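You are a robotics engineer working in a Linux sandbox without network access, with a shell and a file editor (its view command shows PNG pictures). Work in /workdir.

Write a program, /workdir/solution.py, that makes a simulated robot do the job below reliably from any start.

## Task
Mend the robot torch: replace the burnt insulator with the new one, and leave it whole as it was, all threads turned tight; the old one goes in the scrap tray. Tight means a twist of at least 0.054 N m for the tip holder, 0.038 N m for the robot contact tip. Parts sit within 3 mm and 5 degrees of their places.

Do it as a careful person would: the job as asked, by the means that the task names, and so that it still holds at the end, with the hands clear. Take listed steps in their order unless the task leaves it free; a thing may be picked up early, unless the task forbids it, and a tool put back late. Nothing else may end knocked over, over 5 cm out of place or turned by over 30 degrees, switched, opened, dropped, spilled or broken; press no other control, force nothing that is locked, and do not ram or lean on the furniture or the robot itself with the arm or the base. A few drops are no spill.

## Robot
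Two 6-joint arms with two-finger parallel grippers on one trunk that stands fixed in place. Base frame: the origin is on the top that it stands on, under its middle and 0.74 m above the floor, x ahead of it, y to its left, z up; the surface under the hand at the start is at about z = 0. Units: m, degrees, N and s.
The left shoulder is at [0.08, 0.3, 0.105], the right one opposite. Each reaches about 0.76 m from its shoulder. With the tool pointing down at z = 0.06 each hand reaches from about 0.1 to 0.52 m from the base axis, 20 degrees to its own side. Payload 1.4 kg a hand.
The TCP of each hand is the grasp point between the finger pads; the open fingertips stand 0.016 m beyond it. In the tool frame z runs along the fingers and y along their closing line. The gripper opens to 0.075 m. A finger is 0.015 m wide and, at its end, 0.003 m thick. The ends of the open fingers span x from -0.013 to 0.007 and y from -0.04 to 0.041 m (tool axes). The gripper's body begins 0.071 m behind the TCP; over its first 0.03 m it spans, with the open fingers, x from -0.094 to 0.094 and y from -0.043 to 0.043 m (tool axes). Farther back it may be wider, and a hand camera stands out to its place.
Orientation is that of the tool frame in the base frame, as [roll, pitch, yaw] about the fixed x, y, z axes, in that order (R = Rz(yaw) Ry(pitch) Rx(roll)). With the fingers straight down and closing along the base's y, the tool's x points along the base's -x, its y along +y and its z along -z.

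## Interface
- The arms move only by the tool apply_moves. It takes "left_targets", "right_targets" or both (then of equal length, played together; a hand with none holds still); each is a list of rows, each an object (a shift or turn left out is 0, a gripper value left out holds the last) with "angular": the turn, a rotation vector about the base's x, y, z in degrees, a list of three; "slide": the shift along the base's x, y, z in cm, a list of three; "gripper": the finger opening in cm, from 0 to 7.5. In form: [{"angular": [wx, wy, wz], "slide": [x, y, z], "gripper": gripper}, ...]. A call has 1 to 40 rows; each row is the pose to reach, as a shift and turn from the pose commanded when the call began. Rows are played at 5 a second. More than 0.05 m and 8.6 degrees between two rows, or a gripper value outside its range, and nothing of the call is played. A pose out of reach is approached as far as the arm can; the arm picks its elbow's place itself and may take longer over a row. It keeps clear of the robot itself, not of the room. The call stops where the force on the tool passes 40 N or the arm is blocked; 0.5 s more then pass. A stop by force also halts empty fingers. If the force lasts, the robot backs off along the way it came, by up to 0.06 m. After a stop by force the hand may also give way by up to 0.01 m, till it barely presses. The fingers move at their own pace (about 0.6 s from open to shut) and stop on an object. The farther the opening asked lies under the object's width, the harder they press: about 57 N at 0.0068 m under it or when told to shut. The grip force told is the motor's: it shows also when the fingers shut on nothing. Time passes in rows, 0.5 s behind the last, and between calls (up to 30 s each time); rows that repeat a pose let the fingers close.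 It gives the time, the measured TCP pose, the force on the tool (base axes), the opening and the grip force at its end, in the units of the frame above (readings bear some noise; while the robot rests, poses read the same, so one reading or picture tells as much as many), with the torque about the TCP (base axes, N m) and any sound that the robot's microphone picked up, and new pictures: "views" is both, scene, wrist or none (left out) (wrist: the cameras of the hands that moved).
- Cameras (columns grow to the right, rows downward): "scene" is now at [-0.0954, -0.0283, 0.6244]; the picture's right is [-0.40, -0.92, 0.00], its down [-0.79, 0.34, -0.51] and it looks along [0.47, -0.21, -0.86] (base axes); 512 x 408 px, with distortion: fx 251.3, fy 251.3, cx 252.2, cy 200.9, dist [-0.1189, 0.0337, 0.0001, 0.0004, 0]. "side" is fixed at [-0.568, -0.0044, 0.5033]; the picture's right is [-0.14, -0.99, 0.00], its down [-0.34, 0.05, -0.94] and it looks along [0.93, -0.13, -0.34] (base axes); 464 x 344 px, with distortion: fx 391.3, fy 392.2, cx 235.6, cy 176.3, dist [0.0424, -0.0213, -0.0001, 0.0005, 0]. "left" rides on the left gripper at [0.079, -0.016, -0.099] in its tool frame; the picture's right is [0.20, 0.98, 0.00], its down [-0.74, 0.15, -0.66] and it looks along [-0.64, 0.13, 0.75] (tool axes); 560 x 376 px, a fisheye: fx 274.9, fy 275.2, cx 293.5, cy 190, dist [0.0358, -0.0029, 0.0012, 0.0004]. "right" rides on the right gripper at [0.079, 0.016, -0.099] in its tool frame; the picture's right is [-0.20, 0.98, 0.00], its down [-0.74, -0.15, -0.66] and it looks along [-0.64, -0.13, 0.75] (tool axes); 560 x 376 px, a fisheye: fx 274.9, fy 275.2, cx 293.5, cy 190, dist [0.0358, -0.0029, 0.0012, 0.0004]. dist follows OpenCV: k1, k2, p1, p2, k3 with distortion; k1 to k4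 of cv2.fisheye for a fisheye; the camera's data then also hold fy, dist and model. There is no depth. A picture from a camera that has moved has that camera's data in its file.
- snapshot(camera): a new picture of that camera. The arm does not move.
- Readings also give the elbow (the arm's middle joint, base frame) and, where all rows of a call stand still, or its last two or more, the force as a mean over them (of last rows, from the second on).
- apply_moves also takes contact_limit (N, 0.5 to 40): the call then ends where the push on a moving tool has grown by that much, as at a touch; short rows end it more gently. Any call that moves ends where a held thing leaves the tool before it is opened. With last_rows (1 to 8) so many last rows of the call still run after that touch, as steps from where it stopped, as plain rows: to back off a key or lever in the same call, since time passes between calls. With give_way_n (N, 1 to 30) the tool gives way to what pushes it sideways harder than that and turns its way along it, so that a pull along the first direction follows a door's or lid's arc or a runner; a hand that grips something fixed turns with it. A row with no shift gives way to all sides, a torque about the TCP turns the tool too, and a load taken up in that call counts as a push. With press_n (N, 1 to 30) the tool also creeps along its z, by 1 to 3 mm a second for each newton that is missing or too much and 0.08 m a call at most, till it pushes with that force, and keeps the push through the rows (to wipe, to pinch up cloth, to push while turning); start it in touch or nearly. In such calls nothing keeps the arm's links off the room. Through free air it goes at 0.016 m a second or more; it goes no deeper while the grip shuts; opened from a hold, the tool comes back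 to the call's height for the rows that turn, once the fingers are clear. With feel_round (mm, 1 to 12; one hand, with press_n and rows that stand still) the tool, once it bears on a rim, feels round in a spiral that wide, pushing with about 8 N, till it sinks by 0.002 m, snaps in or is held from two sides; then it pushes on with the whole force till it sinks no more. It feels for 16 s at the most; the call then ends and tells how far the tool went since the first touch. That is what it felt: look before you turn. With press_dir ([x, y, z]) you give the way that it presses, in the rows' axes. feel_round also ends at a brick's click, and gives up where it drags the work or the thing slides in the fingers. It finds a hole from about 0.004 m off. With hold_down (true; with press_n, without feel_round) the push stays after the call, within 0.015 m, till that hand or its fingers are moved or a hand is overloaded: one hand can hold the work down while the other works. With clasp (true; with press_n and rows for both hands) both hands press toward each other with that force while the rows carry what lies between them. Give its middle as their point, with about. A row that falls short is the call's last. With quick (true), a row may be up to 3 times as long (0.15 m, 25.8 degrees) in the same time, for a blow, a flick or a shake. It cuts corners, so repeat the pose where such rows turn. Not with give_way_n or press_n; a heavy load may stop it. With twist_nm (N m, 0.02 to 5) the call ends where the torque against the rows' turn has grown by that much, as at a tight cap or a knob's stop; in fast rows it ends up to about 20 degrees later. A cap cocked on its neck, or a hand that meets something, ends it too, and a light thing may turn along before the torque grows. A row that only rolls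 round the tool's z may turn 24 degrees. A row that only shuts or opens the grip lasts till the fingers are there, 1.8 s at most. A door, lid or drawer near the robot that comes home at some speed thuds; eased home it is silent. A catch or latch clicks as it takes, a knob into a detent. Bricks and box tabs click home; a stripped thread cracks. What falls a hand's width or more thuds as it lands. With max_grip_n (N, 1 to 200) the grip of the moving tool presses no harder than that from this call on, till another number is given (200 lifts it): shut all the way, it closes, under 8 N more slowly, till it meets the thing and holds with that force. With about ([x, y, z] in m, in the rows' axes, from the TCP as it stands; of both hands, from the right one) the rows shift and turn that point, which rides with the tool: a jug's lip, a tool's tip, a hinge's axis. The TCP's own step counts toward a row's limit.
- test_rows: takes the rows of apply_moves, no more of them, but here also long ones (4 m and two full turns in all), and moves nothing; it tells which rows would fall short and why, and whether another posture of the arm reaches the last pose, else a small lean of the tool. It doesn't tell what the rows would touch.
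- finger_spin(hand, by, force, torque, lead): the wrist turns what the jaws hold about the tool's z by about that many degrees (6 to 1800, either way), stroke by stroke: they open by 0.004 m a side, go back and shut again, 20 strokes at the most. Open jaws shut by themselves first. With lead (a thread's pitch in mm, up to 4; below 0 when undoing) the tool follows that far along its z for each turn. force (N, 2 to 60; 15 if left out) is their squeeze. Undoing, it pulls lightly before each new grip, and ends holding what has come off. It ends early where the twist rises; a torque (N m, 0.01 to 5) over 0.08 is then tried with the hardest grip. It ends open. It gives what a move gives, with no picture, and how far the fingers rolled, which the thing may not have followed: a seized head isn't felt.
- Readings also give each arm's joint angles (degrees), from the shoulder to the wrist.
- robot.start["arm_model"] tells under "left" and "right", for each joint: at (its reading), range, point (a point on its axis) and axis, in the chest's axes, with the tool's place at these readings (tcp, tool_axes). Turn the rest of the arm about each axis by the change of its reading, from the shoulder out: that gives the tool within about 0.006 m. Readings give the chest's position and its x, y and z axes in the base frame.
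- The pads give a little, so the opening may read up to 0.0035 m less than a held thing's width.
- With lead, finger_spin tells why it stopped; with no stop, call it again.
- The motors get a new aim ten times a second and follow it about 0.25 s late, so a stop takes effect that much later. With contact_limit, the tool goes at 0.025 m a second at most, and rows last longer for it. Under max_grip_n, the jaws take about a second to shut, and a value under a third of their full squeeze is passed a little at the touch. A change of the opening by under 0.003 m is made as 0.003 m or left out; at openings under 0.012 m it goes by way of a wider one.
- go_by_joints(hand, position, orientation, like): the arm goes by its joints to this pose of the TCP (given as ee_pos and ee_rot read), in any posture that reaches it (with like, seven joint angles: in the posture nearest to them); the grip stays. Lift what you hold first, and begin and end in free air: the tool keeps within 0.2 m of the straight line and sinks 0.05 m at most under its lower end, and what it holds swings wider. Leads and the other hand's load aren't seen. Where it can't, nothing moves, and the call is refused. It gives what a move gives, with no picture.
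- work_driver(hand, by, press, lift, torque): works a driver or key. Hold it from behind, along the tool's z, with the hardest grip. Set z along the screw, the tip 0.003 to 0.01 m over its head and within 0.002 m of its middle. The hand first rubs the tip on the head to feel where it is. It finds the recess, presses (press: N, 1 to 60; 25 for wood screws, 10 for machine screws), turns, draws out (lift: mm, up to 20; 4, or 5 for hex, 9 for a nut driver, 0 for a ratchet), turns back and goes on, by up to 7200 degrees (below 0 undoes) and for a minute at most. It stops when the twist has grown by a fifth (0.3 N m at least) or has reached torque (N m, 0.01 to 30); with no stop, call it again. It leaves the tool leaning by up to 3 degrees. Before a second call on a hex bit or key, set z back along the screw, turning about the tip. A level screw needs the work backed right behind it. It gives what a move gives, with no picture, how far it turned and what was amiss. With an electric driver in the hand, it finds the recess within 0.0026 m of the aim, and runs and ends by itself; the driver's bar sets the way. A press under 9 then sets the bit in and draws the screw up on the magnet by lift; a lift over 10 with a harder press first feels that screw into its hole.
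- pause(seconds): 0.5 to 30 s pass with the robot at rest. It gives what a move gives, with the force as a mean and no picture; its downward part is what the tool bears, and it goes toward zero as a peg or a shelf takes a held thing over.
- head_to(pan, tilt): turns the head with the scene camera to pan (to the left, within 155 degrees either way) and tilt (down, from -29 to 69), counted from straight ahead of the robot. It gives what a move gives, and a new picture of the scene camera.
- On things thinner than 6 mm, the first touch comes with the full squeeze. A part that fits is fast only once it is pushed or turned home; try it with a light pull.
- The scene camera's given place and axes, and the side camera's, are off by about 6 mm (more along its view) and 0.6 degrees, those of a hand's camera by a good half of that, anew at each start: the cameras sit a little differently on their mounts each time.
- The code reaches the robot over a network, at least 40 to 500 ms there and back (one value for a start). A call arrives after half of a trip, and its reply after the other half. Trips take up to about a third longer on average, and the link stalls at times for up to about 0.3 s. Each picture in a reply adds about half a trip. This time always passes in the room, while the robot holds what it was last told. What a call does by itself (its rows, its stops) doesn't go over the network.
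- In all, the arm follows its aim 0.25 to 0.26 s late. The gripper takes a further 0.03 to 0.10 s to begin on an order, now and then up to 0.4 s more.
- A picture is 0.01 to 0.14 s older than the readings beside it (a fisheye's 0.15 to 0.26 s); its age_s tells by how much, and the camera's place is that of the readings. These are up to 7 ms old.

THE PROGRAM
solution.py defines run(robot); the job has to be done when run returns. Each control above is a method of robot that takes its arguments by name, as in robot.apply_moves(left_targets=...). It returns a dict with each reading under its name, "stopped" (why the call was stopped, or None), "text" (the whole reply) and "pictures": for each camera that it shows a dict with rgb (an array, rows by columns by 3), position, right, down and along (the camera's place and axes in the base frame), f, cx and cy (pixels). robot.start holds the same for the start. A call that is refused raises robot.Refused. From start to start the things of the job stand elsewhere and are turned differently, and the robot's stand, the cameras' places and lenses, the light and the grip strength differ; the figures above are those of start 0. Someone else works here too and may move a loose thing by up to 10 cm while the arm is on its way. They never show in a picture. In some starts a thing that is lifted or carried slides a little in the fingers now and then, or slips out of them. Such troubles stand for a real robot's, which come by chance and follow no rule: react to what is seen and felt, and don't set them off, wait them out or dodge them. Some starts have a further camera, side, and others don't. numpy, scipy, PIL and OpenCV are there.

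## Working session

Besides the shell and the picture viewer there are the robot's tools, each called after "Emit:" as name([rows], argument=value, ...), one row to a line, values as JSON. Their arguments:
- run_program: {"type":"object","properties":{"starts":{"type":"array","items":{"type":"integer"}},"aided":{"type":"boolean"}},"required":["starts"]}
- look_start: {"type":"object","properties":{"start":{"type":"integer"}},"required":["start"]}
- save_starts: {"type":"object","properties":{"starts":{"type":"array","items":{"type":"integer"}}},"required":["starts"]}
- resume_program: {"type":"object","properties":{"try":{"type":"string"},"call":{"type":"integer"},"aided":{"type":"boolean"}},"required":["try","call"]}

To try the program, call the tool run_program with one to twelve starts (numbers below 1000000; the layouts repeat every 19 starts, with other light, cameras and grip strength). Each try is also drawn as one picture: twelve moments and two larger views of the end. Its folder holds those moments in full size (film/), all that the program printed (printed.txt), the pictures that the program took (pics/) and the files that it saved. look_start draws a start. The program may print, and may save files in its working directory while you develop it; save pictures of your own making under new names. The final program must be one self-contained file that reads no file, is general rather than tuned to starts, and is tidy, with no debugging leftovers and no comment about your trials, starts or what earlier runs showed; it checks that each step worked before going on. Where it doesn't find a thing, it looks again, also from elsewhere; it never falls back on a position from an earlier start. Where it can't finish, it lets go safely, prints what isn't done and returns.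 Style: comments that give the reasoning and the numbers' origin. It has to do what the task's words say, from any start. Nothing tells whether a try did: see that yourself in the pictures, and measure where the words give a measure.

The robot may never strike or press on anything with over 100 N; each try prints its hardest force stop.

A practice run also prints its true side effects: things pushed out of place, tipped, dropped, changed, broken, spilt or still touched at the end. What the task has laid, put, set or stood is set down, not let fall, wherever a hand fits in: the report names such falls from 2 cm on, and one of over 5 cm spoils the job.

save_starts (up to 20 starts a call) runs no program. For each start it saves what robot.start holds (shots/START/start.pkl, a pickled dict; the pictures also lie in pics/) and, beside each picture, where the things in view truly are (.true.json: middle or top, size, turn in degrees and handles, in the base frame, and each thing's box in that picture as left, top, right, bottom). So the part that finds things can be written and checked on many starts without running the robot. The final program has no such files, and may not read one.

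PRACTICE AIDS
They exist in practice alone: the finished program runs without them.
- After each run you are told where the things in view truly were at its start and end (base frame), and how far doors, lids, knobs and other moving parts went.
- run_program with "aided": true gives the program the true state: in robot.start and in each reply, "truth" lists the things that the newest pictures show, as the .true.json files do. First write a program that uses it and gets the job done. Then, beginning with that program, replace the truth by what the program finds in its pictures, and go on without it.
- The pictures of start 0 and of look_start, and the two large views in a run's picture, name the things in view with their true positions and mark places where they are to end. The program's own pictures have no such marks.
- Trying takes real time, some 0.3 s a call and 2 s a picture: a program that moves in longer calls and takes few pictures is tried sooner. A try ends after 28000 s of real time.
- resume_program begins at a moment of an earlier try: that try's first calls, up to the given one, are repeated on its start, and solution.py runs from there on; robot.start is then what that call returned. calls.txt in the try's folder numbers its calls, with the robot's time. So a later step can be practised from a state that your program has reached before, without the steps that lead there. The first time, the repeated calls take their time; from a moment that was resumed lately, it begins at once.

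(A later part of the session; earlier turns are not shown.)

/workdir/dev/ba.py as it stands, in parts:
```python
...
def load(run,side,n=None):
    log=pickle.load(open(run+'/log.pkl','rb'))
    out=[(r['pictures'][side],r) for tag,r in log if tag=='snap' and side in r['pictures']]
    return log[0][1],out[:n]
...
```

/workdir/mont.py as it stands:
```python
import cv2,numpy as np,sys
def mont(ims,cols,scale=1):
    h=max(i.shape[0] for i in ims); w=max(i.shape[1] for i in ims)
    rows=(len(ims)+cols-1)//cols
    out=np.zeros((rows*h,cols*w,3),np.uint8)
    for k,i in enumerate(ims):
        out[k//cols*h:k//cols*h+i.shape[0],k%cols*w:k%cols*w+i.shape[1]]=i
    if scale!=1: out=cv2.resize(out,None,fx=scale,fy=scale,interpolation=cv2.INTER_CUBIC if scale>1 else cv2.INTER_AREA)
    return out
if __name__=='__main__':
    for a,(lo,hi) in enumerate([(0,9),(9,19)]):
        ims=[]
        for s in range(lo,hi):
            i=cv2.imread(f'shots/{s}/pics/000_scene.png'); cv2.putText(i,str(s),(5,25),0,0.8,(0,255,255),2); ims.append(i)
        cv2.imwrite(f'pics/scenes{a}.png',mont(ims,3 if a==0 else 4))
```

```bash
cd /workdir; cat src/a_geom.py src/b_hand.py
```

```text
import itertools

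import cv2
import numpy as np
from scipy.ndimage import gaussian_filter1d, map_coordinates
from scipy.spatial.transform import Rotation

MM = 0.001
UP = np.array([0.0, 0.0, 1.0])


class Trouble(Exception):
    """A step did not work out; the message says which."""


# ---------------------------------------------------------------- geometry

def turn(degrees):
    """Rotation matrices of rotation vectors in degrees."""
    return Rotation.from_rotvec(np.array(degrees, float), degrees=True).as_matrix()


def turn_of(matrix):
    return Rotation.from_matrix(matrix).as_rotvec(degrees=True)


def unit(v):
    v = np.asarray(v, float)
    return v / (np.linalg.norm(v, axis=-1, keepdims=True) + 1e-12)


def norm(v):
    return float(np.linalg.norm(v))


def heading(degrees):
    return np.array([np.cos(np.radians(degrees)), np.sin(np.radians(degrees)), 0.0])


def bearing(v):
    return float(np.degrees(np.arctan2(v[1], v[0])))


def angle_between(a, b):
    return float(np.degrees(np.arccos(np.clip(unit(a) @ unit(b), -1, 1))))


def wrap(degrees):
    return (degrees + 180.0) % 360.0 - 180.0


def at_height(point, z):
    return np.array([point[0], point[1], z])


def tool_axes(yaw, lean=0.0, toward=None):
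    """Fingers down, the camera looking along `yaw`; then leant so the tips point out along `toward`."""
    toward = yaw if toward is None else toward
    return turn(heading(toward - 90) * lean) @ turn(UP * yaw) @ np.diag([-1.0, 1.0, -1.0])


class Chain:
    """An arm's nominal kinematics over its six real joints (the model's third one is a dummy)."""

    JOINTS = [0, 1, 3, 4, 5, 6]

    def __init__(self, start, side):
        model = start["arm_model"][side]
        chest, axes = np.array(start["chest position"]), np.array(start["chest axes"]).T
        self.home = np.array(model["at"])[self.JOINTS]
        self.low, self.high = np.array(model["range"])[self.JOINTS].T
        self.points = chest + np.array(model["point"])[self.JOINTS] @ axes.T
        self.axes = unit(np.array(model["axis"])[self.JOINTS] @ axes.T)
        self.tcp = chest + axes @ model["tcp"]
        self.tool = Rotation.from_matrix(axes @ np.array(model["tool_axes"]).T).as_matrix()
        self.foot = at_height(self.points[0], 0.0)
        self._cross = np.array([np.cross(np.eye(3), a) for a in self.axes])

    def frames(self, q):
        """TCP, tool axes, and a point and the axis of each joint, for rows of joint angles."""
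        a = np.radians(np.atleast_2d(q) - self.home)[:, :, None, None]
        steps = np.eye(3) + np.sin(a) * self._cross + (1 - np.cos(a)) * (self._cross @ self._cross)
        R, t = np.tile(np.eye(3), (len(a), 1, 1)), np.zeros((len(a), 3))
        points, axes = [], []
        for k in range(6):
            points.append(R @ self.points[k] + t)
            axes.append(R @ self.axes[k])
            R = R @ steps[:, k]
            t = points[-1] - R @ self.points[k]
        return R @ self.tcp + t, R @ self.tool, np.stack(points, 1), np.stack(axes, 1)

    def pose(self, q):
        p, R, _, _ = self.frames(q)
        return (p[0], R[0]) if np.ndim(q) == 1 else (p, R)

    def jacobian(self, q):
        """Shift (m) and turn (rad) of the tool per degree of each joint."""
        p, R, points, axes = self.frames(q)
        J = np.concatenate([np.cross(axes, p[:, None] - points), axes], 2).transpose(0, 2, 1)
        return p, R, np.radians(J)

    def solve(self, p, R, seed=None):
        """Joint angles for rows of poses (Newton's method); NaN where there is no solution."""
        p = np.atleast_2d(p)
        R = np.broadcast_to(R, (len(p), 3, 3))
        if seed is None:
            # The elbow-up posture, swung toward the target and rolled like it.
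            q = np.tile([0.0, 5.0, 100.0, 60.0, 90.0, 0.0], (len(p), 1))
            out = p - self.foot
            swing = np.degrees(np.arctan2(out[:, 1], out[:, 0]))
            yaw = np.degrees(np.arctan2(-R[:, 0, 1], R[:, 1, 1]))
            q[:, 0] = swing * np.sign(self.axes[0, 2])
            q[:, 5] = wrap(yaw - swing) * -np.sign(self.axes[5] @ self.tool[:, 2])
        else:
            q = np.array(np.broadcast_to(seed, (len(p), 6)), float)
        for _ in range(25):
            now_p, now_R, J = self.jacobian(q)
            miss = np.c_[p - now_p, np.radians(turn_of(R @ now_R.transpose(0, 2, 1)))]
            solved = np.abs(miss).max(1) < 1e-6
            if solved.all():
                break
            Jt = J.transpose(0, 2, 1)
            step = np.linalg.solve(Jt @ J + 1e-10 * np.eye(6), Jt @ miss[:, :, None])[:, :, 0]
            q += step * np.minimum(1, 20 / (np.abs(step).max(1, keepdims=True) + 1e-9))
        q[~solved] = np.nan
        return q


class View:
    """One picture with its lens and its camera's pose (columns of R: right, down, along)."""

    def __init__(self, picture):
        self.rgb = np.asarray(picture["rgb"])
        self.focal = np.array([picture["f"], picture.get("fy", picture["f"])], float)
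        self.centre = np.array([picture["cx"], picture["cy"]], float)
        self.dist = np.r_[picture.get("dist", []), np.zeros(5)][:5]
        self.fisheye = picture.get("model") == "fisheye"
        self.p = np.array(picture["position"], float)
        self.R = Rotation.from_matrix(np.array([picture[k] for k in ("right", "down", "along")]).T).as_matrix()

    def _spread(self, angle):
        s, k = angle * angle, self.dist
        return 1 + s * (k[0] + s * (k[1] + s * (k[2] + s * k[3])))

    def _bend(self, xy):
        k1, k2, p1, p2, k3 = self.dist
        x, y = xy[..., 0], xy[..., 1]
        s = x * x + y * y
        radial = 1 + s * (k1 + s * (k2 + s * k3))
        return np.stack([x * radial + 2 * p1 * x * y + p2 * (s + 2 * x * x),
                         y * radial + 2 * p2 * x * y + p1 * (s + 2 * y * y)], -1)

    def lens(self, local):
        """Pixels of points given in the camera's axes."""
        if self.fisheye:
            r = np.hypot(local[..., 0], local[..., 1]) + 1e-12
            angle = np.arctan2(r, local[..., 2])
            return self.centre + self.focal * local[..., :2] * (angle * self._spread(angle) / r)[..., None]
        return self.centre + self.focal * self._bend(local[..., :2] / np.maximum(local[..., 2:], 1e-3))

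    def pixels(self, points):
        return self.lens((np.asarray(points, float) - self.p) @ self.R)

    def local_rays(self, pixels):
        seen = (np.asarray(pixels, float) - self.centre) / self.focal
        if self.fisheye:
            r = np.linalg.norm(seen, axis=-1, keepdims=True) + 1e-12
            angle = r
            for _ in range(8):
                angle = r / self._spread(angle)
            return np.concatenate([seen * np.sin(angle) / r, np.cos(angle)], -1)
        xy = seen
        for _ in range(20):
            xy = xy + seen - self._bend(xy)
        return unit(np.concatenate([xy, np.ones_like(xy[..., :1])], -1))

    def rays(self, pixels):
        return self.local_rays(pixels) @ self.R.T

    def on_plane(self, pixels, z):
        """Where the rays of these pixels meet the level z."""
        rays = self.rays(pixels)
        return self.p + rays * (z - self.p[2]) / np.minimum(rays[..., 2:], -1e-3)

    def shows(self, pixels, margin=3):
        """Inside the picture and, in a fisheye, inside its image circle (about 290 px across from the middle)."""
        h, w = self.rgb.shape[:2]
        u, v = pixels[..., 0], pixels[..., 1]
        inside = (u >= margin) & (v >= margin) & (u < w - margin) & (v < h - margin)
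        if self.fisheye:
            inside &= np.linalg.norm((pixels - self.centre) / self.focal, axis=-1) < 1.05
        return inside


def sample(image, pixels):
    """Bilinear values of a float image at an array of pixels; colour images give a last axis."""
    where = [pixels[..., 1], pixels[..., 0]]
    if image.ndim == 2:
        return map_coordinates(image, where, order=1, mode="nearest")
    return np.stack([map_coordinates(image[..., c], where, order=1, mode="nearest")
                     for c in range(image.shape[2])], -1)


def peak(values, offsets):
    """Place (refined by a parabola) and height of each row's maximum."""
    k = np.clip(values.argmax(1), 1, len(offsets) - 2)
    a, b, c = (values[np.arange(len(k)), k + d] for d in (-1, 0, 1))
    shift = np.clip(0.5 * (a - c) / np.minimum(a - 2 * b + c, -1e-9), -1, 1)
    return offsets[k] + shift * (offsets[1] - offsets[0]), b


def slopes(function, x, step):
    """Value and Jacobian of a vector function by forward differences."""
    value = function(x)
    return value, np.stack([(function(x + step * e) - value) / step for e in np.eye(len(x))], -1)


# ---------------------------------------------------------------- the arm

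class Hand:
    """One arm, moved in terms of its true (calibrated) pose.

    The motors rest about half a degree behind their aim, on the side that they came from, so the
    aim is led by that much in each joint's direction of travel and brought back at the end.
    """

    FRICTION = np.array([0.30, 0.48, 0.60, 0.42, 0.46, 0.44])  # degrees of lag, from joint readings
    PLAY = 0.12  # degrees by which the first joint's link trails its motor, from pictures
    MARGIN = 1.5  # degrees kept from the joints' ends, room for the lead
    # The camera's nominal place and axes (right, down, along) on the left gripper; the right is mirrored.
    CAMERA_AT = np.array([79.0, -16.4, -99.4]) * MM
    CAMERA_AXES = np.array([[0.2029, 0.9792, 0.0], [-0.7386, 0.1530, -0.6566], [-0.6430, 0.1332, 0.7542]]).T

    def __init__(self, robot, side):
        self.robot, self.side = robot, side
        self.chain = Chain(robot.start, side)
        self.offset = np.zeros(6)  # true joint angles less the motors' readings
        self.mount = np.zeros(6)  # the camera's error on the gripper: mm and degrees
        self.slack = 0.0  # where the first joint stands in its play, -1 to 1
        self.q = None
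        self._read(robot.start)
        self.aim = self.q.copy()

    def _read(self, reply):
        """Take the readings. Pose and joints are each rounded, so both go into the motor angles."""
        get = lambda name: np.array(reply[f"{self.side}_{name}"], float)
        q = get("joint angles")[Chain.JOINTS]
        p, R, J = (a[0] for a in self.chain.jacobian(q))
        read_R = Rotation.from_euler("xyz", get("ee_rot"), degrees=True).as_matrix()
        weight = np.r_[[1 / (0.08 * MM)] * 3, [1 / np.radians(0.04)] * 3]
        miss = np.r_[get("ee_pos") - p, np.radians(turn_of(read_R @ R.T))] * weight
        A = J * weight[:, None]
        q = q + np.linalg.solve(A.T @ A + np.eye(6) / 0.04 ** 2, A.T @ miss)
        if self.q is not None:
            self.slack = float(np.clip(self.slack + (q[0] - self.q[0]) / self.PLAY, -1, 1))
        self.q = q
        self.force, self.torque = get("contact_force"), get("torque")
        self.width = float(get("grip_width"))
        self.reply = reply

    def true_joints(self):
        return self.q + self.offset - np.eye(6)[0] * self.PLAY * self.slack

    def pose(self):
        return self.chain.pose(self.true_joints())

    def aimed_pose(self):
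        return self.chain.pose(self.aim + self.offset)

    def joints_for(self, p, R, margin=MARGIN):
        """Motor angles for rows of true poses; NaN for those out of reach."""
        q = self.chain.solve(p, R) - self.offset
        with np.errstate(invalid="ignore"):
            q[~((q > self.chain.low + margin) & (q < self.chain.high - margin)).all(1)] = np.nan
        return q

    def reaches(self, p, R, margin=MARGIN):
        return bool(np.isfinite(self.joints_for(p, R, margin)).all())

    def camera(self, mount=None):
        """The camera's place and axes in the tool frame."""
        mount = self.mount if mount is None else mount
        flip = np.array([1.0, 1.0 if self.side == "left" else -1.0, 1.0])
        axes = Rotation.from_matrix(flip[:, None] * self.CAMERA_AXES * flip[[1, 0, 2]]).as_matrix()
        return self.CAMERA_AT * flip + mount[:3] * MM, turn(mount[3:]) @ axes

    def send(self, aims, opening=None, **options):
        """Play rows of motor aims. Returns why the robot stopped them, if it did."""
        path = [self.aim]
        for aim in aims:
            (p0, p1), (R0, R1) = self.chain.pose(np.array([path[-1], aim]))
            parts = int(max(norm(p1 - p0) / 0.045, norm(turn_of(R1 @ R0.T)) / 8.3)) + 1  # a row's limits
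            path += list(np.linspace(path[-1], aim, parts + 1)[1:])
        p, R = self.chain.pose(np.array(path))
        for first in range(0, len(path) - 1, 40):
            last = min(first + 40, len(path) - 1)
            rows = [{"slide": ((p[k] - p[first]) * 100).tolist(), "angular": turn_of(R[k] @ R[first].T).tolist()}
                    for k in range(first + 1, last + 1)]
            if opening is not None:
                rows[0]["gripper"] = float(opening * 100)
            reply = self.robot.apply_moves(**{f"{self.side}_targets": rows}, **options)
            self._read(reply)
            if reply["stopped"]:
                self.aim = self.q.copy()
                return reply["stopped"]
            self.aim = path[last]
        return None

    def follow(self, path, **options):
        """Run along rows of motor angles, leading each joint against its friction."""
        path = np.atleast_2d(path)
        lead, aims = np.zeros(6), []
        for before, q in zip(np.vstack([self.q, path]), path):
            lead = np.clip(lead + (q - before) / 0.15, -1, 1)
            aims.append(q + lead * self.FRICTION)
        return self.send(aims + [aims[-1], path[-1]], **options)

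    def line(self, p, R, step=0.02, start=None):
        """Motor angles along the straight way to a true pose, `step` metres a row."""
        p0, R0 = self.pose() if start is None else start
        spin = turn_of(R @ R0.T)
        count = int(max(norm(p - p0) / step, norm(spin) / 6.0)) + 1
        f = np.arange(1, count + 1)[:, None] / count
        path = self.joints_for(p0 + f * (p - p0), turn(f * spin) @ R0, margin=0.3)
        if not np.isfinite(path).all():
            raise Trouble("a pose on the way is out of the arm's reach")
        return path

    def move(self, p, R=None, step=0.02, **options):
        return self.follow(self.line(p, self.aimed_pose()[1] if R is None else R, step), **options)

    def settle(self, p, R, within=0.35 * MM, tries=5):
        """Nudge the joints till the tool is at a true pose. Returns the miss that is left."""
        goal = self.joints_for(p, R, margin=0.3)[0]
        if not np.isfinite(goal).all():
            raise Trouble("a pose is out of the arm's reach")
        gain = np.ones(6)
        for _ in range(tries):
            miss = goal + self.offset - self.true_joints()
            if norm(self.pose()[0] - p) < within and np.abs(miss).max() < 0.4:
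                break
            # The first motor has its play to cross before the link follows.
            miss[0] += self.PLAY * (np.sign(miss[0]) - self.slack) * (abs(miss[0]) > 0.04)
            push = np.sign(miss) * (np.abs(miss) > 0.04)
            before, rest = self.q, self.q + miss * np.abs(push)
            lead = rest + push * gain * self.FRICTION
            self.send([lead, lead, rest])
            short = (miss - (self.q - before)) * push
            gain = np.clip(gain + short / self.FRICTION, 0.4, 2.0)
        return norm(self.pose()[0] - p)

    def grip(self, opening, force=None):
        options = {} if force is None else {"max_grip_n": force}
        self.send([self.aim], opening, **options)

    def look(self):
        """A picture from the hand's camera at rest, posed by the calibrated arm."""
        self.send([self.aim], views="wrist")
        pictures = self.reply["pictures"] or self.robot.snapshot(camera=self.side)["pictures"]
        view = View(pictures[self.side])
        view.q, view.slack, view.width = self.q, self.slack, self.width
        self.place(view)
        return view

    def place(self, view):
        view.tool_p, view.tool_R = self.chain.pose(view.q + self.offset - np.eye(6)[0] * self.PLAY * view.slack)
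        at, axes = self.camera()
        view.p, view.R = view.tool_p + view.tool_R @ at, view.tool_R @ axes
```

```bash
cd /workdir; cat src/c_calib.py; cat dev/t9.py; ls runs
```

```text
# ---------------------------------------------------------------- calibration

# A finger's outline as the hand's camera sees it, in mm: tool x, y beyond half the opening, tool z.
# Corners 0-2 run up its outer edge, 3-5 up its inner one; triangulated from pictures at several openings.
FINGER = np.array([[5.73, 2.89, 14.83], [5.79, 7.56, -11.74], [5.99, 22.27, -47.61],
                   [5.22, 0.49, 16.71], [-6.54, -0.38, 14.19], [-54.07, 2.40, -38.47]]) * MM
FINGER_EDGES = [(0, 1, 8), (1, 2, 14), (4, 3, 3), (5, 4, 20), (3, 0, 1)]  # from, to, samples
# The hull of a finger with the rail behind it, a little generous, for masking it in pictures.
FINGER_HULL = np.array([[6.5, 0, 17], [6.5, 3.5, 17], [-7.5, 0, 17], [-7.5, 3.5, 17], [7, 0, -55], [7, 27, -55],
                        [-68, 0, -55], [-68, 27, -55], [-68, 0, -75], [0, 0, -75], [0, 30, -75]]) * MM


def finger_outline(hand, view, mount):
    """Pixels along both fingers' outlines, and their outward normals."""
    points, ahead = [], []
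    for side in (-1, 1):
        corners = FINGER * [1, side, 1] + [0, side * view.width / 2, 0]
        for a, b, count in FINGER_EDGES:
            points.append(np.linspace(corners[a], corners[b], count + 2)[1:-1])
            ahead.append(points[-1] + side * 1e-3 * (corners[b] - corners[a]))
    at, axes = hand.camera(mount)
    pixels, further = (view.lens((np.vstack(x) - at) @ axes) for x in (points, ahead))
    along = unit(further - pixels)
    return pixels, np.c_[along[:, 1], -along[:, 0]]


def gripper_mask(hand, view, grow=3):
    """True where the hand itself hides the view."""
    at, axes = hand.camera()
    mask = np.zeros(view.rgb.shape[:2], np.uint8)
    rail = np.array([[x, y, z] for x in (-0.085, 0.0) for y in np.linspace(-0.055, 0.055, 7) for z in (-0.058, -0.1)])
    for body in [FINGER_HULL * [1, s, 1] + [0, s * view.width / 2, 0] for s in (-1, 1)] + [rail]:
        pixels = view.lens((body - at) @ axes)
        cv2.fillConvexPoly(mask, cv2.convexHull(np.round(pixels).astype(np.int32)), 1)
    return cv2.dilate(mask, np.ones((2 * grow + 1, 2 * grow + 1))) > 0


def grey_of(view):
    return cv2.GaussianBlur(view.rgb.astype(np.float32).mean(2), (0, 0), 0.7)


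def guess_mount(hand, views):
    """The camera's shift on its mount, by trying all within 10 mm: dark fingers on a lighter ground."""
    shifts = np.stack(np.meshgrid(*[np.arange(-10, 10.1, 0.8)] * 3), -1).reshape(-1, 3)
    score = np.zeros(len(shifts))
    for view in views:
        level = np.log(grey_of(view) + 8)
        gx, gy = cv2.Sobel(level, cv2.CV_32F, 1, 0) / 8, cv2.Sobel(level, cv2.CV_32F, 0, 1) / 8
        normals = finger_outline(hand, view, np.zeros(6))[1]
        pixels, J = slopes(lambda s: finger_outline(hand, view, np.r_[s, 0, 0, 0])[0], np.zeros(3), 1.0)
        u, v = np.round(pixels + np.einsum("ndk,ck->cnd", J, shifts)).astype(int).transpose(2, 0, 1)
        u, v = np.clip(u, 0, level.shape[1] - 1), np.clip(v, 0, level.shape[0] - 1)
        score += np.clip(gx[v, u] * normals[:, 0] + gy[v, u] * normals[:, 1], -0.02, 0.1).mean(1)
    return np.r_[shifts[score.argmax()], 0, 0, 0]


def finger_edges(hand, view, mount, reach):
    """The fingers' edges as found near their expected place: pixels, normals, and which are sound."""
    pixels, normals = finger_outline(hand, view, mount)
    offsets = np.arange(-reach - 2, reach + 2.01, 0.25)
    profile = sample(grey_of(view), pixels[:, None] + offsets[:, None] * normals[:, None])
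    shift, rise = peak(4 * gaussian_filter1d(profile, 2, axis=1, order=1)[:, 8:-8], offsets[8:-8])
    return pixels + shift[:, None] * normals, normals, (rise > 2) & (np.abs(shift) < reach - 0.2)


def match_features(hand, views):
    """Points of the room seen in three or more views: (view, point, pixel) of each sighting, and the points."""
    sift = cv2.SIFT_create(1200, contrastThreshold=0.015, enable_precise_upscale=True)
    found = []
    for view in views:
        grey = view.rgb.astype(np.float32).mean(2)
        grey = np.clip(grey * 230 / np.percentile(grey, 98), 0, 255).astype(np.uint8)
        grid = np.dstack(np.meshgrid(np.arange(grey.shape[1]), np.arange(grey.shape[0])))
        free = view.shows(grid, 4) & ~gripper_mask(hand, view, 6)
        keys, descriptors = sift.detectAndCompute(grey, free.astype(np.uint8))
        pixels = np.array([k.pt for k in keys]).reshape(-1, 2)
        found.append((pixels, view.local_rays(pixels), descriptors))
    parent = {}

    def root(key):
        while parent.setdefault(key, key) != key:
            key = parent[key]
        return key

    for i, j in itertools.combinations(range(len(views)), 2):
        if min(len(found[i][0]), len(found[j][0])) < 15:
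            continue
        pairs = np.array([(m.queryIdx, m.trainIdx) for m, second in
                          cv2.BFMatcher().knnMatch(found[i][2], found[j][2], k=2)
                          if m.distance < 0.75 * second.distance]).reshape(-1, 2).astype(int)
        a, b = found[i][1][pairs[:, 0]], found[j][1][pairs[:, 1]]
        # First by the poses as read (good to some degrees), then by the pair's own epipolar geometry.
        across = unit(np.cross(views[j].p - views[i].p, a @ views[i].R.T))
        near = np.abs((across * (b @ views[j].R.T)).sum(1)) < 0.15
        pairs, a, b = pairs[near], a[near], b[near]
        if len(pairs) < 15:
            continue
        E, agree = cv2.findEssentialMat(a[:, :2] / a[:, 2:], b[:, :2] / b[:, 2:], np.eye(3), cv2.USAC_MAGSAC,
                                        0.999, 0.003)
        if E is not None and agree.sum() >= 12:
            for m, n in pairs[agree[:, 0] > 0]:
                parent[root((i, m))] = root((j, n))
    tracks = {}
    for key in list(parent):
        tracks.setdefault(root(key), []).append(key)
    sightings, points = [], []
    for track in tracks.values():
        if len(track) < 3 or len({i for i, _ in track}) < len(track):
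            continue
        eyes = np.array([views[i].p for i, _ in track])
        rays = np.array([views[i].R @ found[i][1][k] for i, k in track])
        across = np.eye(3) - rays[:, :, None] * rays[:, None, :]
        point = eyes[0] + rays[0]  # far away, where the rays are all but parallel
        if np.linalg.eigvalsh(across.sum(0))[0] > 2e-3:
            point = np.linalg.solve(across.sum(0), np.einsum("nij,nj->i", across, eyes))
        if ((point - eyes) * rays).sum(1).min() > 0.04:
            sightings += [(i, len(points), *found[i][0][k]) for i, k in track]
            points.append(point)
    sightings = np.array(sightings).reshape(-1, 4)
    return sightings[:, 0].astype(int), sightings[:, 1].astype(int), sightings[:, 2:], np.array(points)


def calibrate(hand, views):
    """Find the joints' offsets and the camera's mount by a bundle adjustment over the views.

    The room's features tie the camera to the joints, the fingers' outlines tie it to the tool.
    Each view's joints may differ a little from the model (play and sag). Returns the points of
    the room and how well the result is known at the TCP.
    """
    hand.mount = guess_mount(hand, [v for v in views if v.width > 0.04][:4])
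    for view in views:
        hand.place(view)
    seen_in, which, seen_at, points = match_features(hand, views)
    if len(points) < 25:
        raise Trouble("the hand's camera found too little to calibrate the arm on")
    n = len(views)
    motors = np.array([v.q - np.eye(6)[0] * hand.PLAY * v.slack for v in views])
    spread = np.r_[[0.01, 0.6, 0.6, 2.0, 2.0, 3.0], [3.5] * 3, [0.3] * 3, [0.06, 0.03, 0.03, 0.05, 0.07, 0.05] * n]
    x = np.r_[hand.offset, hand.mount, np.zeros(6 * n)]
    noise = 0.4  # px

    def misses(x, points):
        p, R = hand.chain.pose(motors + x[:6] + x[12:].reshape(n, 6))
        at, axes = hand.camera(x[6:12])
        local = np.einsum("nji,nj->ni", (R @ axes)[seen_in], points[which] - (p + R @ at)[seen_in])
        return views[0].lens(local) - seen_at

    for round_ in range(16):
        tolerance = max(0.7, 12 * 0.6 ** round_)
        miss = misses(x, points)
        weight = (1 / np.sqrt(1 + (miss ** 2).sum(1) / tolerance ** 2) / noise)[:, None, None]
        shared = np.stack([misses(x + 1e-4 * e, points) - miss for e in np.eye(len(x))[:12]], -1) / 1e-4 * weight
        Jx = np.zeros((len(miss), 2, len(x)))
        Jx[:, :, :12] = shared
        for k in range(6):
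            Jx[np.arange(len(miss)), :, 12 + 6 * seen_in + k] = shared[:, :, k]
        Jp = np.stack([misses(x, points + 1e-6 * e) - miss for e in np.eye(3)], -1) / 1e-6 * weight
        miss = miss * weight[:, 0]
        flat = Jx.reshape(-1, len(x))
        H, g = flat.T @ flat + np.diag(spread ** -2.0), flat.T @ miss.ravel() + x / spread ** 2
        # The outline's errors are mostly the model's, the same in every view, so the views share one weight.
        fingers = [v for v in views if v.width > 0.04]
        for view in fingers:
            edge, normals, sound = finger_edges(hand, view, x[6:12], 4 if round_ < 3 else 2)
            off, J = slopes(lambda m: ((finger_outline(hand, view, m)[0] - edge) * normals).sum(1), x[6:12], 1e-3)
            w = sound / (1 + (off / (2.0 if round_ < 3 else 0.5)) ** 2) / (0.3 ** 2 * len(fingers))
            H[6:12, 6:12] += J.T @ (J * w[:, None])
            g[6:12] += J.T @ (off * w)
        # The points are eliminated (Schur complement), each lightly held where it is.
        V = np.tile(np.eye(3), (len(points), 1, 1)) * 100.0
        W, gp = np.zeros((len(points), 3, len(x))), np.zeros((len(points), 3))
        np.add.at(V, which, Jp.transpose(0, 2, 1) @ Jp)
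        np.add.at(W, which, Jp.transpose(0, 2, 1) @ Jx)
        np.add.at(gp, which, np.einsum("nki,nk->ni", Jp, miss))
        Vi = np.linalg.inv(V)
        VW = Vi @ W
        S = H - W.reshape(-1, len(x)).T @ VW.reshape(-1, len(x))
        step = -np.linalg.solve(S, g - np.einsum("nia,ni->a", VW, gp))
        x += step
        points = points - np.einsum("nij,nj->ni", Vi, gp) - VW @ step
    hand.offset, hand.mount = x[:6], x[6:12]
    for view, own in zip(views, x[12:].reshape(n, 6)):
        view.q = view.q + own
        hand.place(view)
    error = np.linalg.norm(misses(x, points), axis=1)
    sound = np.bincount(which, error < 1.0, len(points)) >= 3
    doubt = np.sqrt(np.diag(np.linalg.inv(S))[:12])
    return points[sound], doubt, float(np.median(error))
import sys,pickle,time; sys.path.insert(0,'dev')
from core import *
np.set_printoptions(precision=2,suppress=True,linewidth=170)
class Rb: pass
for run,side in [('runs/007_start0','right'),('runs/007_start3','left'),('runs/007_start10','right')]:
    log=pickle.load(open(run+'/log.pkl','rb')); rb=Rb(); rb.start=log[0][1]
    h=Hand(rb,side); V=[]
    for tag,r in log[1:]:
        h._read(r)
        if tag=='snap':
            v=View(r['pictures'][side]); v.q,v.slack,v.width=h.q,h.slack,h.width; V.append(v)
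    for sel in [range(48,70),range(48,59),range(59,70)]:
        import copy
        h.offset=np.zeros(6); t=time.time()
        vs=[copy.copy(V[k]) for k in sel]
        pts,doubt,e=calibrate(h,vs); print(len(pts),'%.2f'%e,h.offset,h.mount,doubt[:9],'%.1fs'%(time.time()-t))
v=vs[0]; im=v.rgb[...,::-1].copy(); im[gripper_mask(h,v,0),2]=160
v=V[73]; im2=v.rgb[...,::-1].copy(); im2[gripper_mask(h,v,0),2]=160
cv2.imwrite('pics/a.png',np.hstack([im,im2]))
002_start0
003_start0
003_start3
004_start0
004_start3
005_start0
006_start0
007_start0
007_start10
007_start3
008_start12
```

View /workdir/start0/pics/000_scene.png

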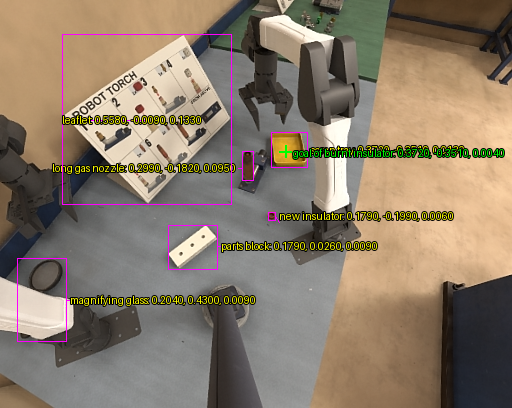

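```bash
cd /workdir; cat dev/lib0.py; cat dev/e3.py dev/e4.py; cat runs/005_start0/calls.txt | head -60; ls runs/005_start0
```

```text
import numpy as np, cv2, pickle
from scipy.spatial.transform import Rotation as Rot
np.set_printoptions(precision=4,suppress=True,linewidth=160)
def toolR(az,tilt,roll=0):
    D=np.diag([-1.,1,-1])
    return Rot.from_euler('z',az,degrees=True).as_matrix()@Rot.from_euler('y',-tilt,degrees=True).as_matrix()@D@Rot.from_euler('z',roll,degrees=True).as_matrix()
def rv(R): return Rot.from_matrix(R).as_rotvec(degrees=True)
class Arm:
    def __init__(s,robot,side):
        s.robot,s.side=robot,side; s.log=[]; s.take(robot.start)
    def take(s,r,tag=''):
        s.r=r; k=s.side
        s.p=np.array(r[k+'_ee_pos']); s.R=Rot.from_euler('xyz',r[k+'_ee_rot'],degrees=True).as_matrix()
        s.F=np.array(r[k+'_contact_force']); s.T=np.array(r[k+'_torque']); s.w=r[k+'_grip_width']; s.q=np.array(r[k+'_joint angles'])
        s.log.append((tag,r))
        return r
    def say(s,tag=''):
        r=s.r
        extra=[l for l in r['text'].split('\n') if not l.startswith(('left_','right_','chest','head pan','t:','left joints','right joints','stops so far'))]
        print(f"[{len(s.log)-1}] {tag} t={r['t']} p={np.round(s.p*1000,1).tolist()} rot={r[s.side+'_ee_rot']} F={s.F.tolist()} T={s.T.tolist()} w={s.w} g={r[s.side+'_finger_force']} {r['stopped'] or ''} {extra or ''}")
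    def rows(s,rows,**kw):
        return s.take(s.robot.apply_moves(**{s.side+'_targets':rows},**kw),'rows')
    def shift(s,d,w=(0,0,0),step=0.02,astep=5,hold=0,grip=None,**kw):
        d=np.array(d,float); w=np.array(w,float)
        n=int(max(1,np.ceil(np.linalg.norm(d)/step),np.ceil(np.linalg.norm(w)/astep)))
        rows=[{'slide':list(map(float,d*100*min(k,n)/n)),'angular':list(map(float,w*min(k,n)/n))} for k in range(1,n+1+hold)]
        if grip is not None:
            for r in rows: r['gripper']=float(grip*100)
        return s.rows(rows,**kw)
    def to(s,p,R=None,**kw):
        return s.shift(np.array(p)-s.p,rv(R@s.R.T) if R is not None else (0,0,0),**kw)
    def go(s,p,R):
        try:
            return s.take(s.robot.go_by_joints(hand=s.side,position=list(map(float,p)),orientation=list(map(float,Rot.from_matrix(R).as_euler('xyz',degrees=True)))),'go')
        except s.robot.Refused as e: print('refused',e)
    def pause(s,t): return s.take(s.robot.pause(seconds=t),'pause')
    def snap(s,cam=None):
        r=s.robot.snapshot(camera=cam or s.side); m=dict(s.r); m.update(r); s.log.append(('snap',m)); return m
    def grip(s,w,**kw): return s.rows([{'gripper':float(w*100)}],**kw)
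    def save(s): pickle.dump(s.log,open('log.pkl','wb'))
def truth(r,name):
    for t in r['truth']:
        if t['name']==name: return t

def tr(r,*names):
    for t in r.get('truth',[]):
        if any(n in t['name'] for n in names): print('     *',t['name'],t['centre'],'yaw',t['yaw'],'tilt',t['tilt'])
Z=np.array([0,0,1.])
from scipy.optimize import least_squares
class Model:
    def __init__(s, start, side):
        m=start['arm_model'][side]
        s.idx=[0,1,3,4,5,6]
        s.at=np.array(m['at'])[s.idx]; s.rng=np.array(m['range'])[s.idx]
        c=np.array(start['chest position'])
        s.pt=np.array(m['point'])[s.idx]+c; s.ax=np.array(m['axis'])[s.idx]
        s.ax/=np.linalg.norm(s.ax,axis=1)[:,None]
        s.p0=np.array(m['tcp'])+c; s.R0=Rot.from_matrix(np.array(m['tool_axes']).T).as_matrix()
    def fk(s,q):
        R=np.eye(3); t=np.zeros(3)
        for k in range(6):
            Rk=Rot.from_rotvec(s.ax[k]*np.radians(q[k]-s.at[k])).as_matrix()
            t=t+R@(s.pt[k]-Rk@s.pt[k]); R=R@Rk
        return R@s.p0+t, R@s.R0
    def ik(s,p,R,q0=None):
        if q0 is None: q0=s.at
        def f(q):
            a,b=s.fk(q); return np.r_[(a-p)*1000, Rot.from_matrix(b@R.T).as_rotvec()*200]
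        r=least_squares(f,np.clip(q0,s.rng[:,0]+.1,s.rng[:,1]-.1),bounds=(s.rng[:,0],s.rng[:,1]))
        return r.x, np.linalg.norm(r.fun)
def run(robot):
    c=np.array([0.299,-0.182,0]); side='right'
    A=Arm(robot,side)
    base=np.array([0.06,0.3 if side=='left' else -0.3,0])
    d=c-base; az=np.degrees(np.arctan2(d[1],d[0]))
    R=toolR(az,0); c=c+[0,0.001,0]
    A.grip(0.03)
    A.to(c+.165*Z,R); A.to(c+.135*Z,R);A.to(c+.135*Z,R); A.say(); tr(A.snap(),'tip')
    A.grip(0,max_grip_n=20); A.say('grip'); tr(A.snap(),'tip')
    for k in range(4):
        A.take(robot.finger_spin(hand=side,by=-720,force=20,lead=-1.0)); A.say('spin'); tr(A.snap(),'tip')
        if A.w<0.0135: break
    A.shift([0,0,0.02]); A.say(); tr(A.snap(),'tip')
    A.save()
def run(robot):
    c=np.array(truth(robot.start,'long gas nozzle')['centre'])
    side='left' if c[1]>0 else 'right'
    A=Arm(robot,side); M=Model(robot.start,side)
    base=np.array([0.06,0.3 if side=='left' else -0.3,0])
    d=c-base; az=np.degrees(np.arctan2(d[1],d[0])); u=np.array([np.cos(np.radians(az)),np.sin(np.radians(az)),0]); v=np.array([-u[1],u[0],0])
    c[2]=0
    A.to(A.p+[0,0,0.08],toolR(0,25))
    p0=c-0.05*u+0.2*Z; R0=toolR(az,20)
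    A.go(p0,R0)
    q0,_=M.ik(p0,R0); print(q0)
    def goq(q):
        A.go(*M.fk(q)); A.pause(1.0); A.snap(); A.log[-1][1]['qc']=q.copy(); A.log[-1][1]['truth']=None
    for j,amp in enumerate([20,5,6,8,20,50]):
        for f in [0.5,1,0.5,0,-0.5,-1,-0.5,0]:
            q=q0.copy(); q[j]+=f*amp; goq(q)
    rng=np.random.default_rng(0)
    n=0
    while n<22:
        a,b=rng.uniform(-0.13,0.05),rng.uniform(-0.1,0.1); z=rng.uniform(0.175,0.26)
        R=toolR(az,rng.uniform(5,40))
        R=Rot.from_euler('z',rng.uniform(-50,50),degrees=True).as_matrix()@R
        p=c+a*u+b*v+z*Z
        q,e=M.ik(p,R,q0)
        if e>0.1: continue
        goq(q); n+=1
    A.go(p0,R0)
    for w in [0.06,0.045,0.03,0.015,0.0]:
        A.grip(w); A.pause(0.5); A.snap()
    A.save()
1 1.8 s apply_moves
2 4.0 s apply_moves
3 4.8 s apply_moves
4 5.7 s apply_moves
5 5.8 s snapshot
6 7.4 s apply_moves
7 8.2 s apply_moves
8 8.3 s snapshot
9 10.4 s apply_moves
10 10.5 s snapshot
11 11.3 s apply_moves
12 12.1 s apply_moves
13 12.9 s apply_moves
14 13.7 s apply_moves
15 14.5 s apply_moves
16 15.4 s apply_moves
17 16.2 s apply_moves
18 17.0 s apply_moves
19 17.1 s snapshot
20 18.9 s apply_moves
21 19.0 s snapshot
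22 21.6 s apply_moves
23 21.7 s snapshot
24 23.5 s apply_moves
25 23.6 s snapshot
26 25.8 s apply_moves
27 25.9 s snapshot
28 27.8 s apply_moves
29 27.9 s snapshot
30 28.9 s apply_moves
31 29.0 s snapshot
32 31.0 s apply_moves
33 31.1 s snapshot
34 33.3 s apply_moves
35 33.4 s snapshot
36 35.0 s apply_moves
37 35.1 s snapshot
38 36.7 s apply_moves
39 36.8 s snapshot
40 39.0 s apply_moves
41 39.1 s snapshot
42 40.5 s apply_moves
43 40.5 s snapshot
44 42.0 s apply_moves
calls.txt
film
film.png
log.pkl
pics
printed.txt
solution.py
```

```bash
cd /workdir; ls runs/005_start0/pics | head -40; cat dev/m.py; python3 - <<'E'
import pickle
log=pickle.load(open('runs/005_start0/log.pkl','rb'))
for i,(t,r) in enumerate(log):
    if t=='snap': print(i,r['right_ee_pos'],r['right_ee_rot'],list(r['pictures']))
r=log[0][1]
for t in r['truth']: print(t)
E
```

```text
000_left.json
000_left.png
000_right.json
000_right.png
000_scene.json
000_scene.png
000_side.json
000_side.png
006_right.json
006_right.png
009_right.json
009_right.png
011_right.json
011_right.png
022_right.json
022_right.png
024_right.json
024_right.png
026_right.json
026_right.png
029_right.json
029_right.png
031_right.json
031_right.png
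033_right.json
033_right.png
036_right.json
036_right.png
038_right.json
038_right.png
040_right.json
040_right.png
043_right.json
043_right.png
045_right.json
045_right.png
047_right.json
047_right.png
050_right.json
050_right.png
#!/usr/bin/env python3
# usage: m.py out cols scale [rot] files...
import sys,cv2,numpy as np
sys.path.insert(0,'/workdir')
from mont import mont
out,cols,scale=sys.argv[1],int(sys.argv[2]),float(sys.argv[3])
fs=sys.argv[4:]
rot=fs[0]=='rot'
if rot: fs=fs[1:]
ims=[]
for f in fs:
    i=cv2.imread(f)
    if rot: i=np.ascontiguousarray(i[::-1,::-1])
    cv2.putText(i,f.split('/')[-1][:-4],(3,12),0,0.4,(0,255,255),1)
    ims.append(i)
cv2.imwrite(out,mont(ims,cols,scale))
5 [0.2982, -0.1815, 0.2004] [-179.9, 20.1, -153.4] ['right']
8 [0.2982, -0.1818, 0.11] [-179.9, 19.6, -153.7] ['right']
10 [0.2974, -0.1799, 0.1097] [179.0, 20.0, -153.9] ['right']
19 [0.2957, -0.1818, 0.1428] [179.3, 19.3, -153.9] ['right']
21 [0.2946, -0.1831, 0.1749] [179.4, 19.8, -153.9] ['right']
23 [0.2955, -0.1839, 0.226] [179.6, 19.8, -153.9] ['right']
25 [0.3423, -0.0818, 0.2268] [179.7, 20.0, -153.9] ['right']
27 [0.3391, -0.0785, 0.0809] [179.8, 19.5, -153.9] ['right']
29 [0.3391, -0.0783, 0.0647] [179.6, 20.2, -154.0] ['right']
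31 [0.3391, -0.0783, 0.0647] [179.6, 20.2, -154.0] ['right']
33 [0.3404, -0.0797, 0.1935] [179.6, 20.5, -154.0] ['right']
35 [0.302, -0.1782, 0.1901] [-179.1, 15.0, -154.0] ['right']
37 [0.2968, -0.182, 0.1643] [179.6, 6.1, -153.8] ['right']
39 [0.28, -0.1912, 0.1166] [179.7, 3.3, -153.6] ['right']
41 [0.2908, -0.1874, 0.1094] [-179.8, 29.7, -153.7] ['right']
43 [0.2992, -0.1821, 0.0937] [-180.0, 31.0, -153.7] ['right']
{'name': 'new insulator', 'centre': [0.179, -0.199, 0.006], 'size': [0.02, 0.02, 0.012], 'yaw': -111.0, 'tilt': 0, 'foot_top_z': [0.0, 0.012]}
{'name': 'robot contact tip', 'centre': [0.299, -0.182, 0.123], 'size': [0.012, 0.012, 0.035], 'yaw': -45.0, 'tilt': 0, 'foot_top_z': [0.105, 0.14]}
{'name': 'long gas nozzle', 'centre': [0.299, -0.182, 0.095], 'size': [0.027, 0.027, 0.094], 'yaw': -45.0, 'tilt': 0, 'foot_top_z': [0.048, 0.142]}
{'name': 'scrap', 'top': [0.372, -0.351, 0.004], 'size': [0.124, 0.094], 'yaw': -22.0}
{'name': 'scrap tray', 'centre': [0.372, -0.351, 0.013], 'size': [0.13, 0.1, 0.025], 'yaw': -22.0, 'tilt': 0, 'foot_top_z': [0.0, 0.025]}
{'name': 'magnifying glass', 'centre': [0.204, 0.43, 0.009], 'size': [0.19, 0.083, 0.018], 'yaw': -20.0, 'tilt': 0, 'foot_top_z': [0.0, 0.018], 'handles': [[0.159, 0.446, 0.009]]}
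{'name': 'parts block', 'centre': [0.179, 0.026, 0.009], 'size': [0.12, 0.044, 0.018], 'yaw': -72.0, 'tilt': 0, 'foot_top_z': [0.0, 0.018]}
{'name': 'leaflet', 'centre': [0.558, -0.009, 0.133], 'size': [0.42, 0.193, 0.265], 'yaw': -56.0, 'tilt': 0, 'foot_top_z': [0.0, 0.265]}
```

```bash
cd /workdir; P=runs/005_start0/pics; python3 dev/m.py pics/a.png 3 1.0 rot $P/006_right.png $P/022_right.png $P/026_right.png $P/040_right.png $P/045_right.png $P/050_right.png
```

```text
(no output)
```

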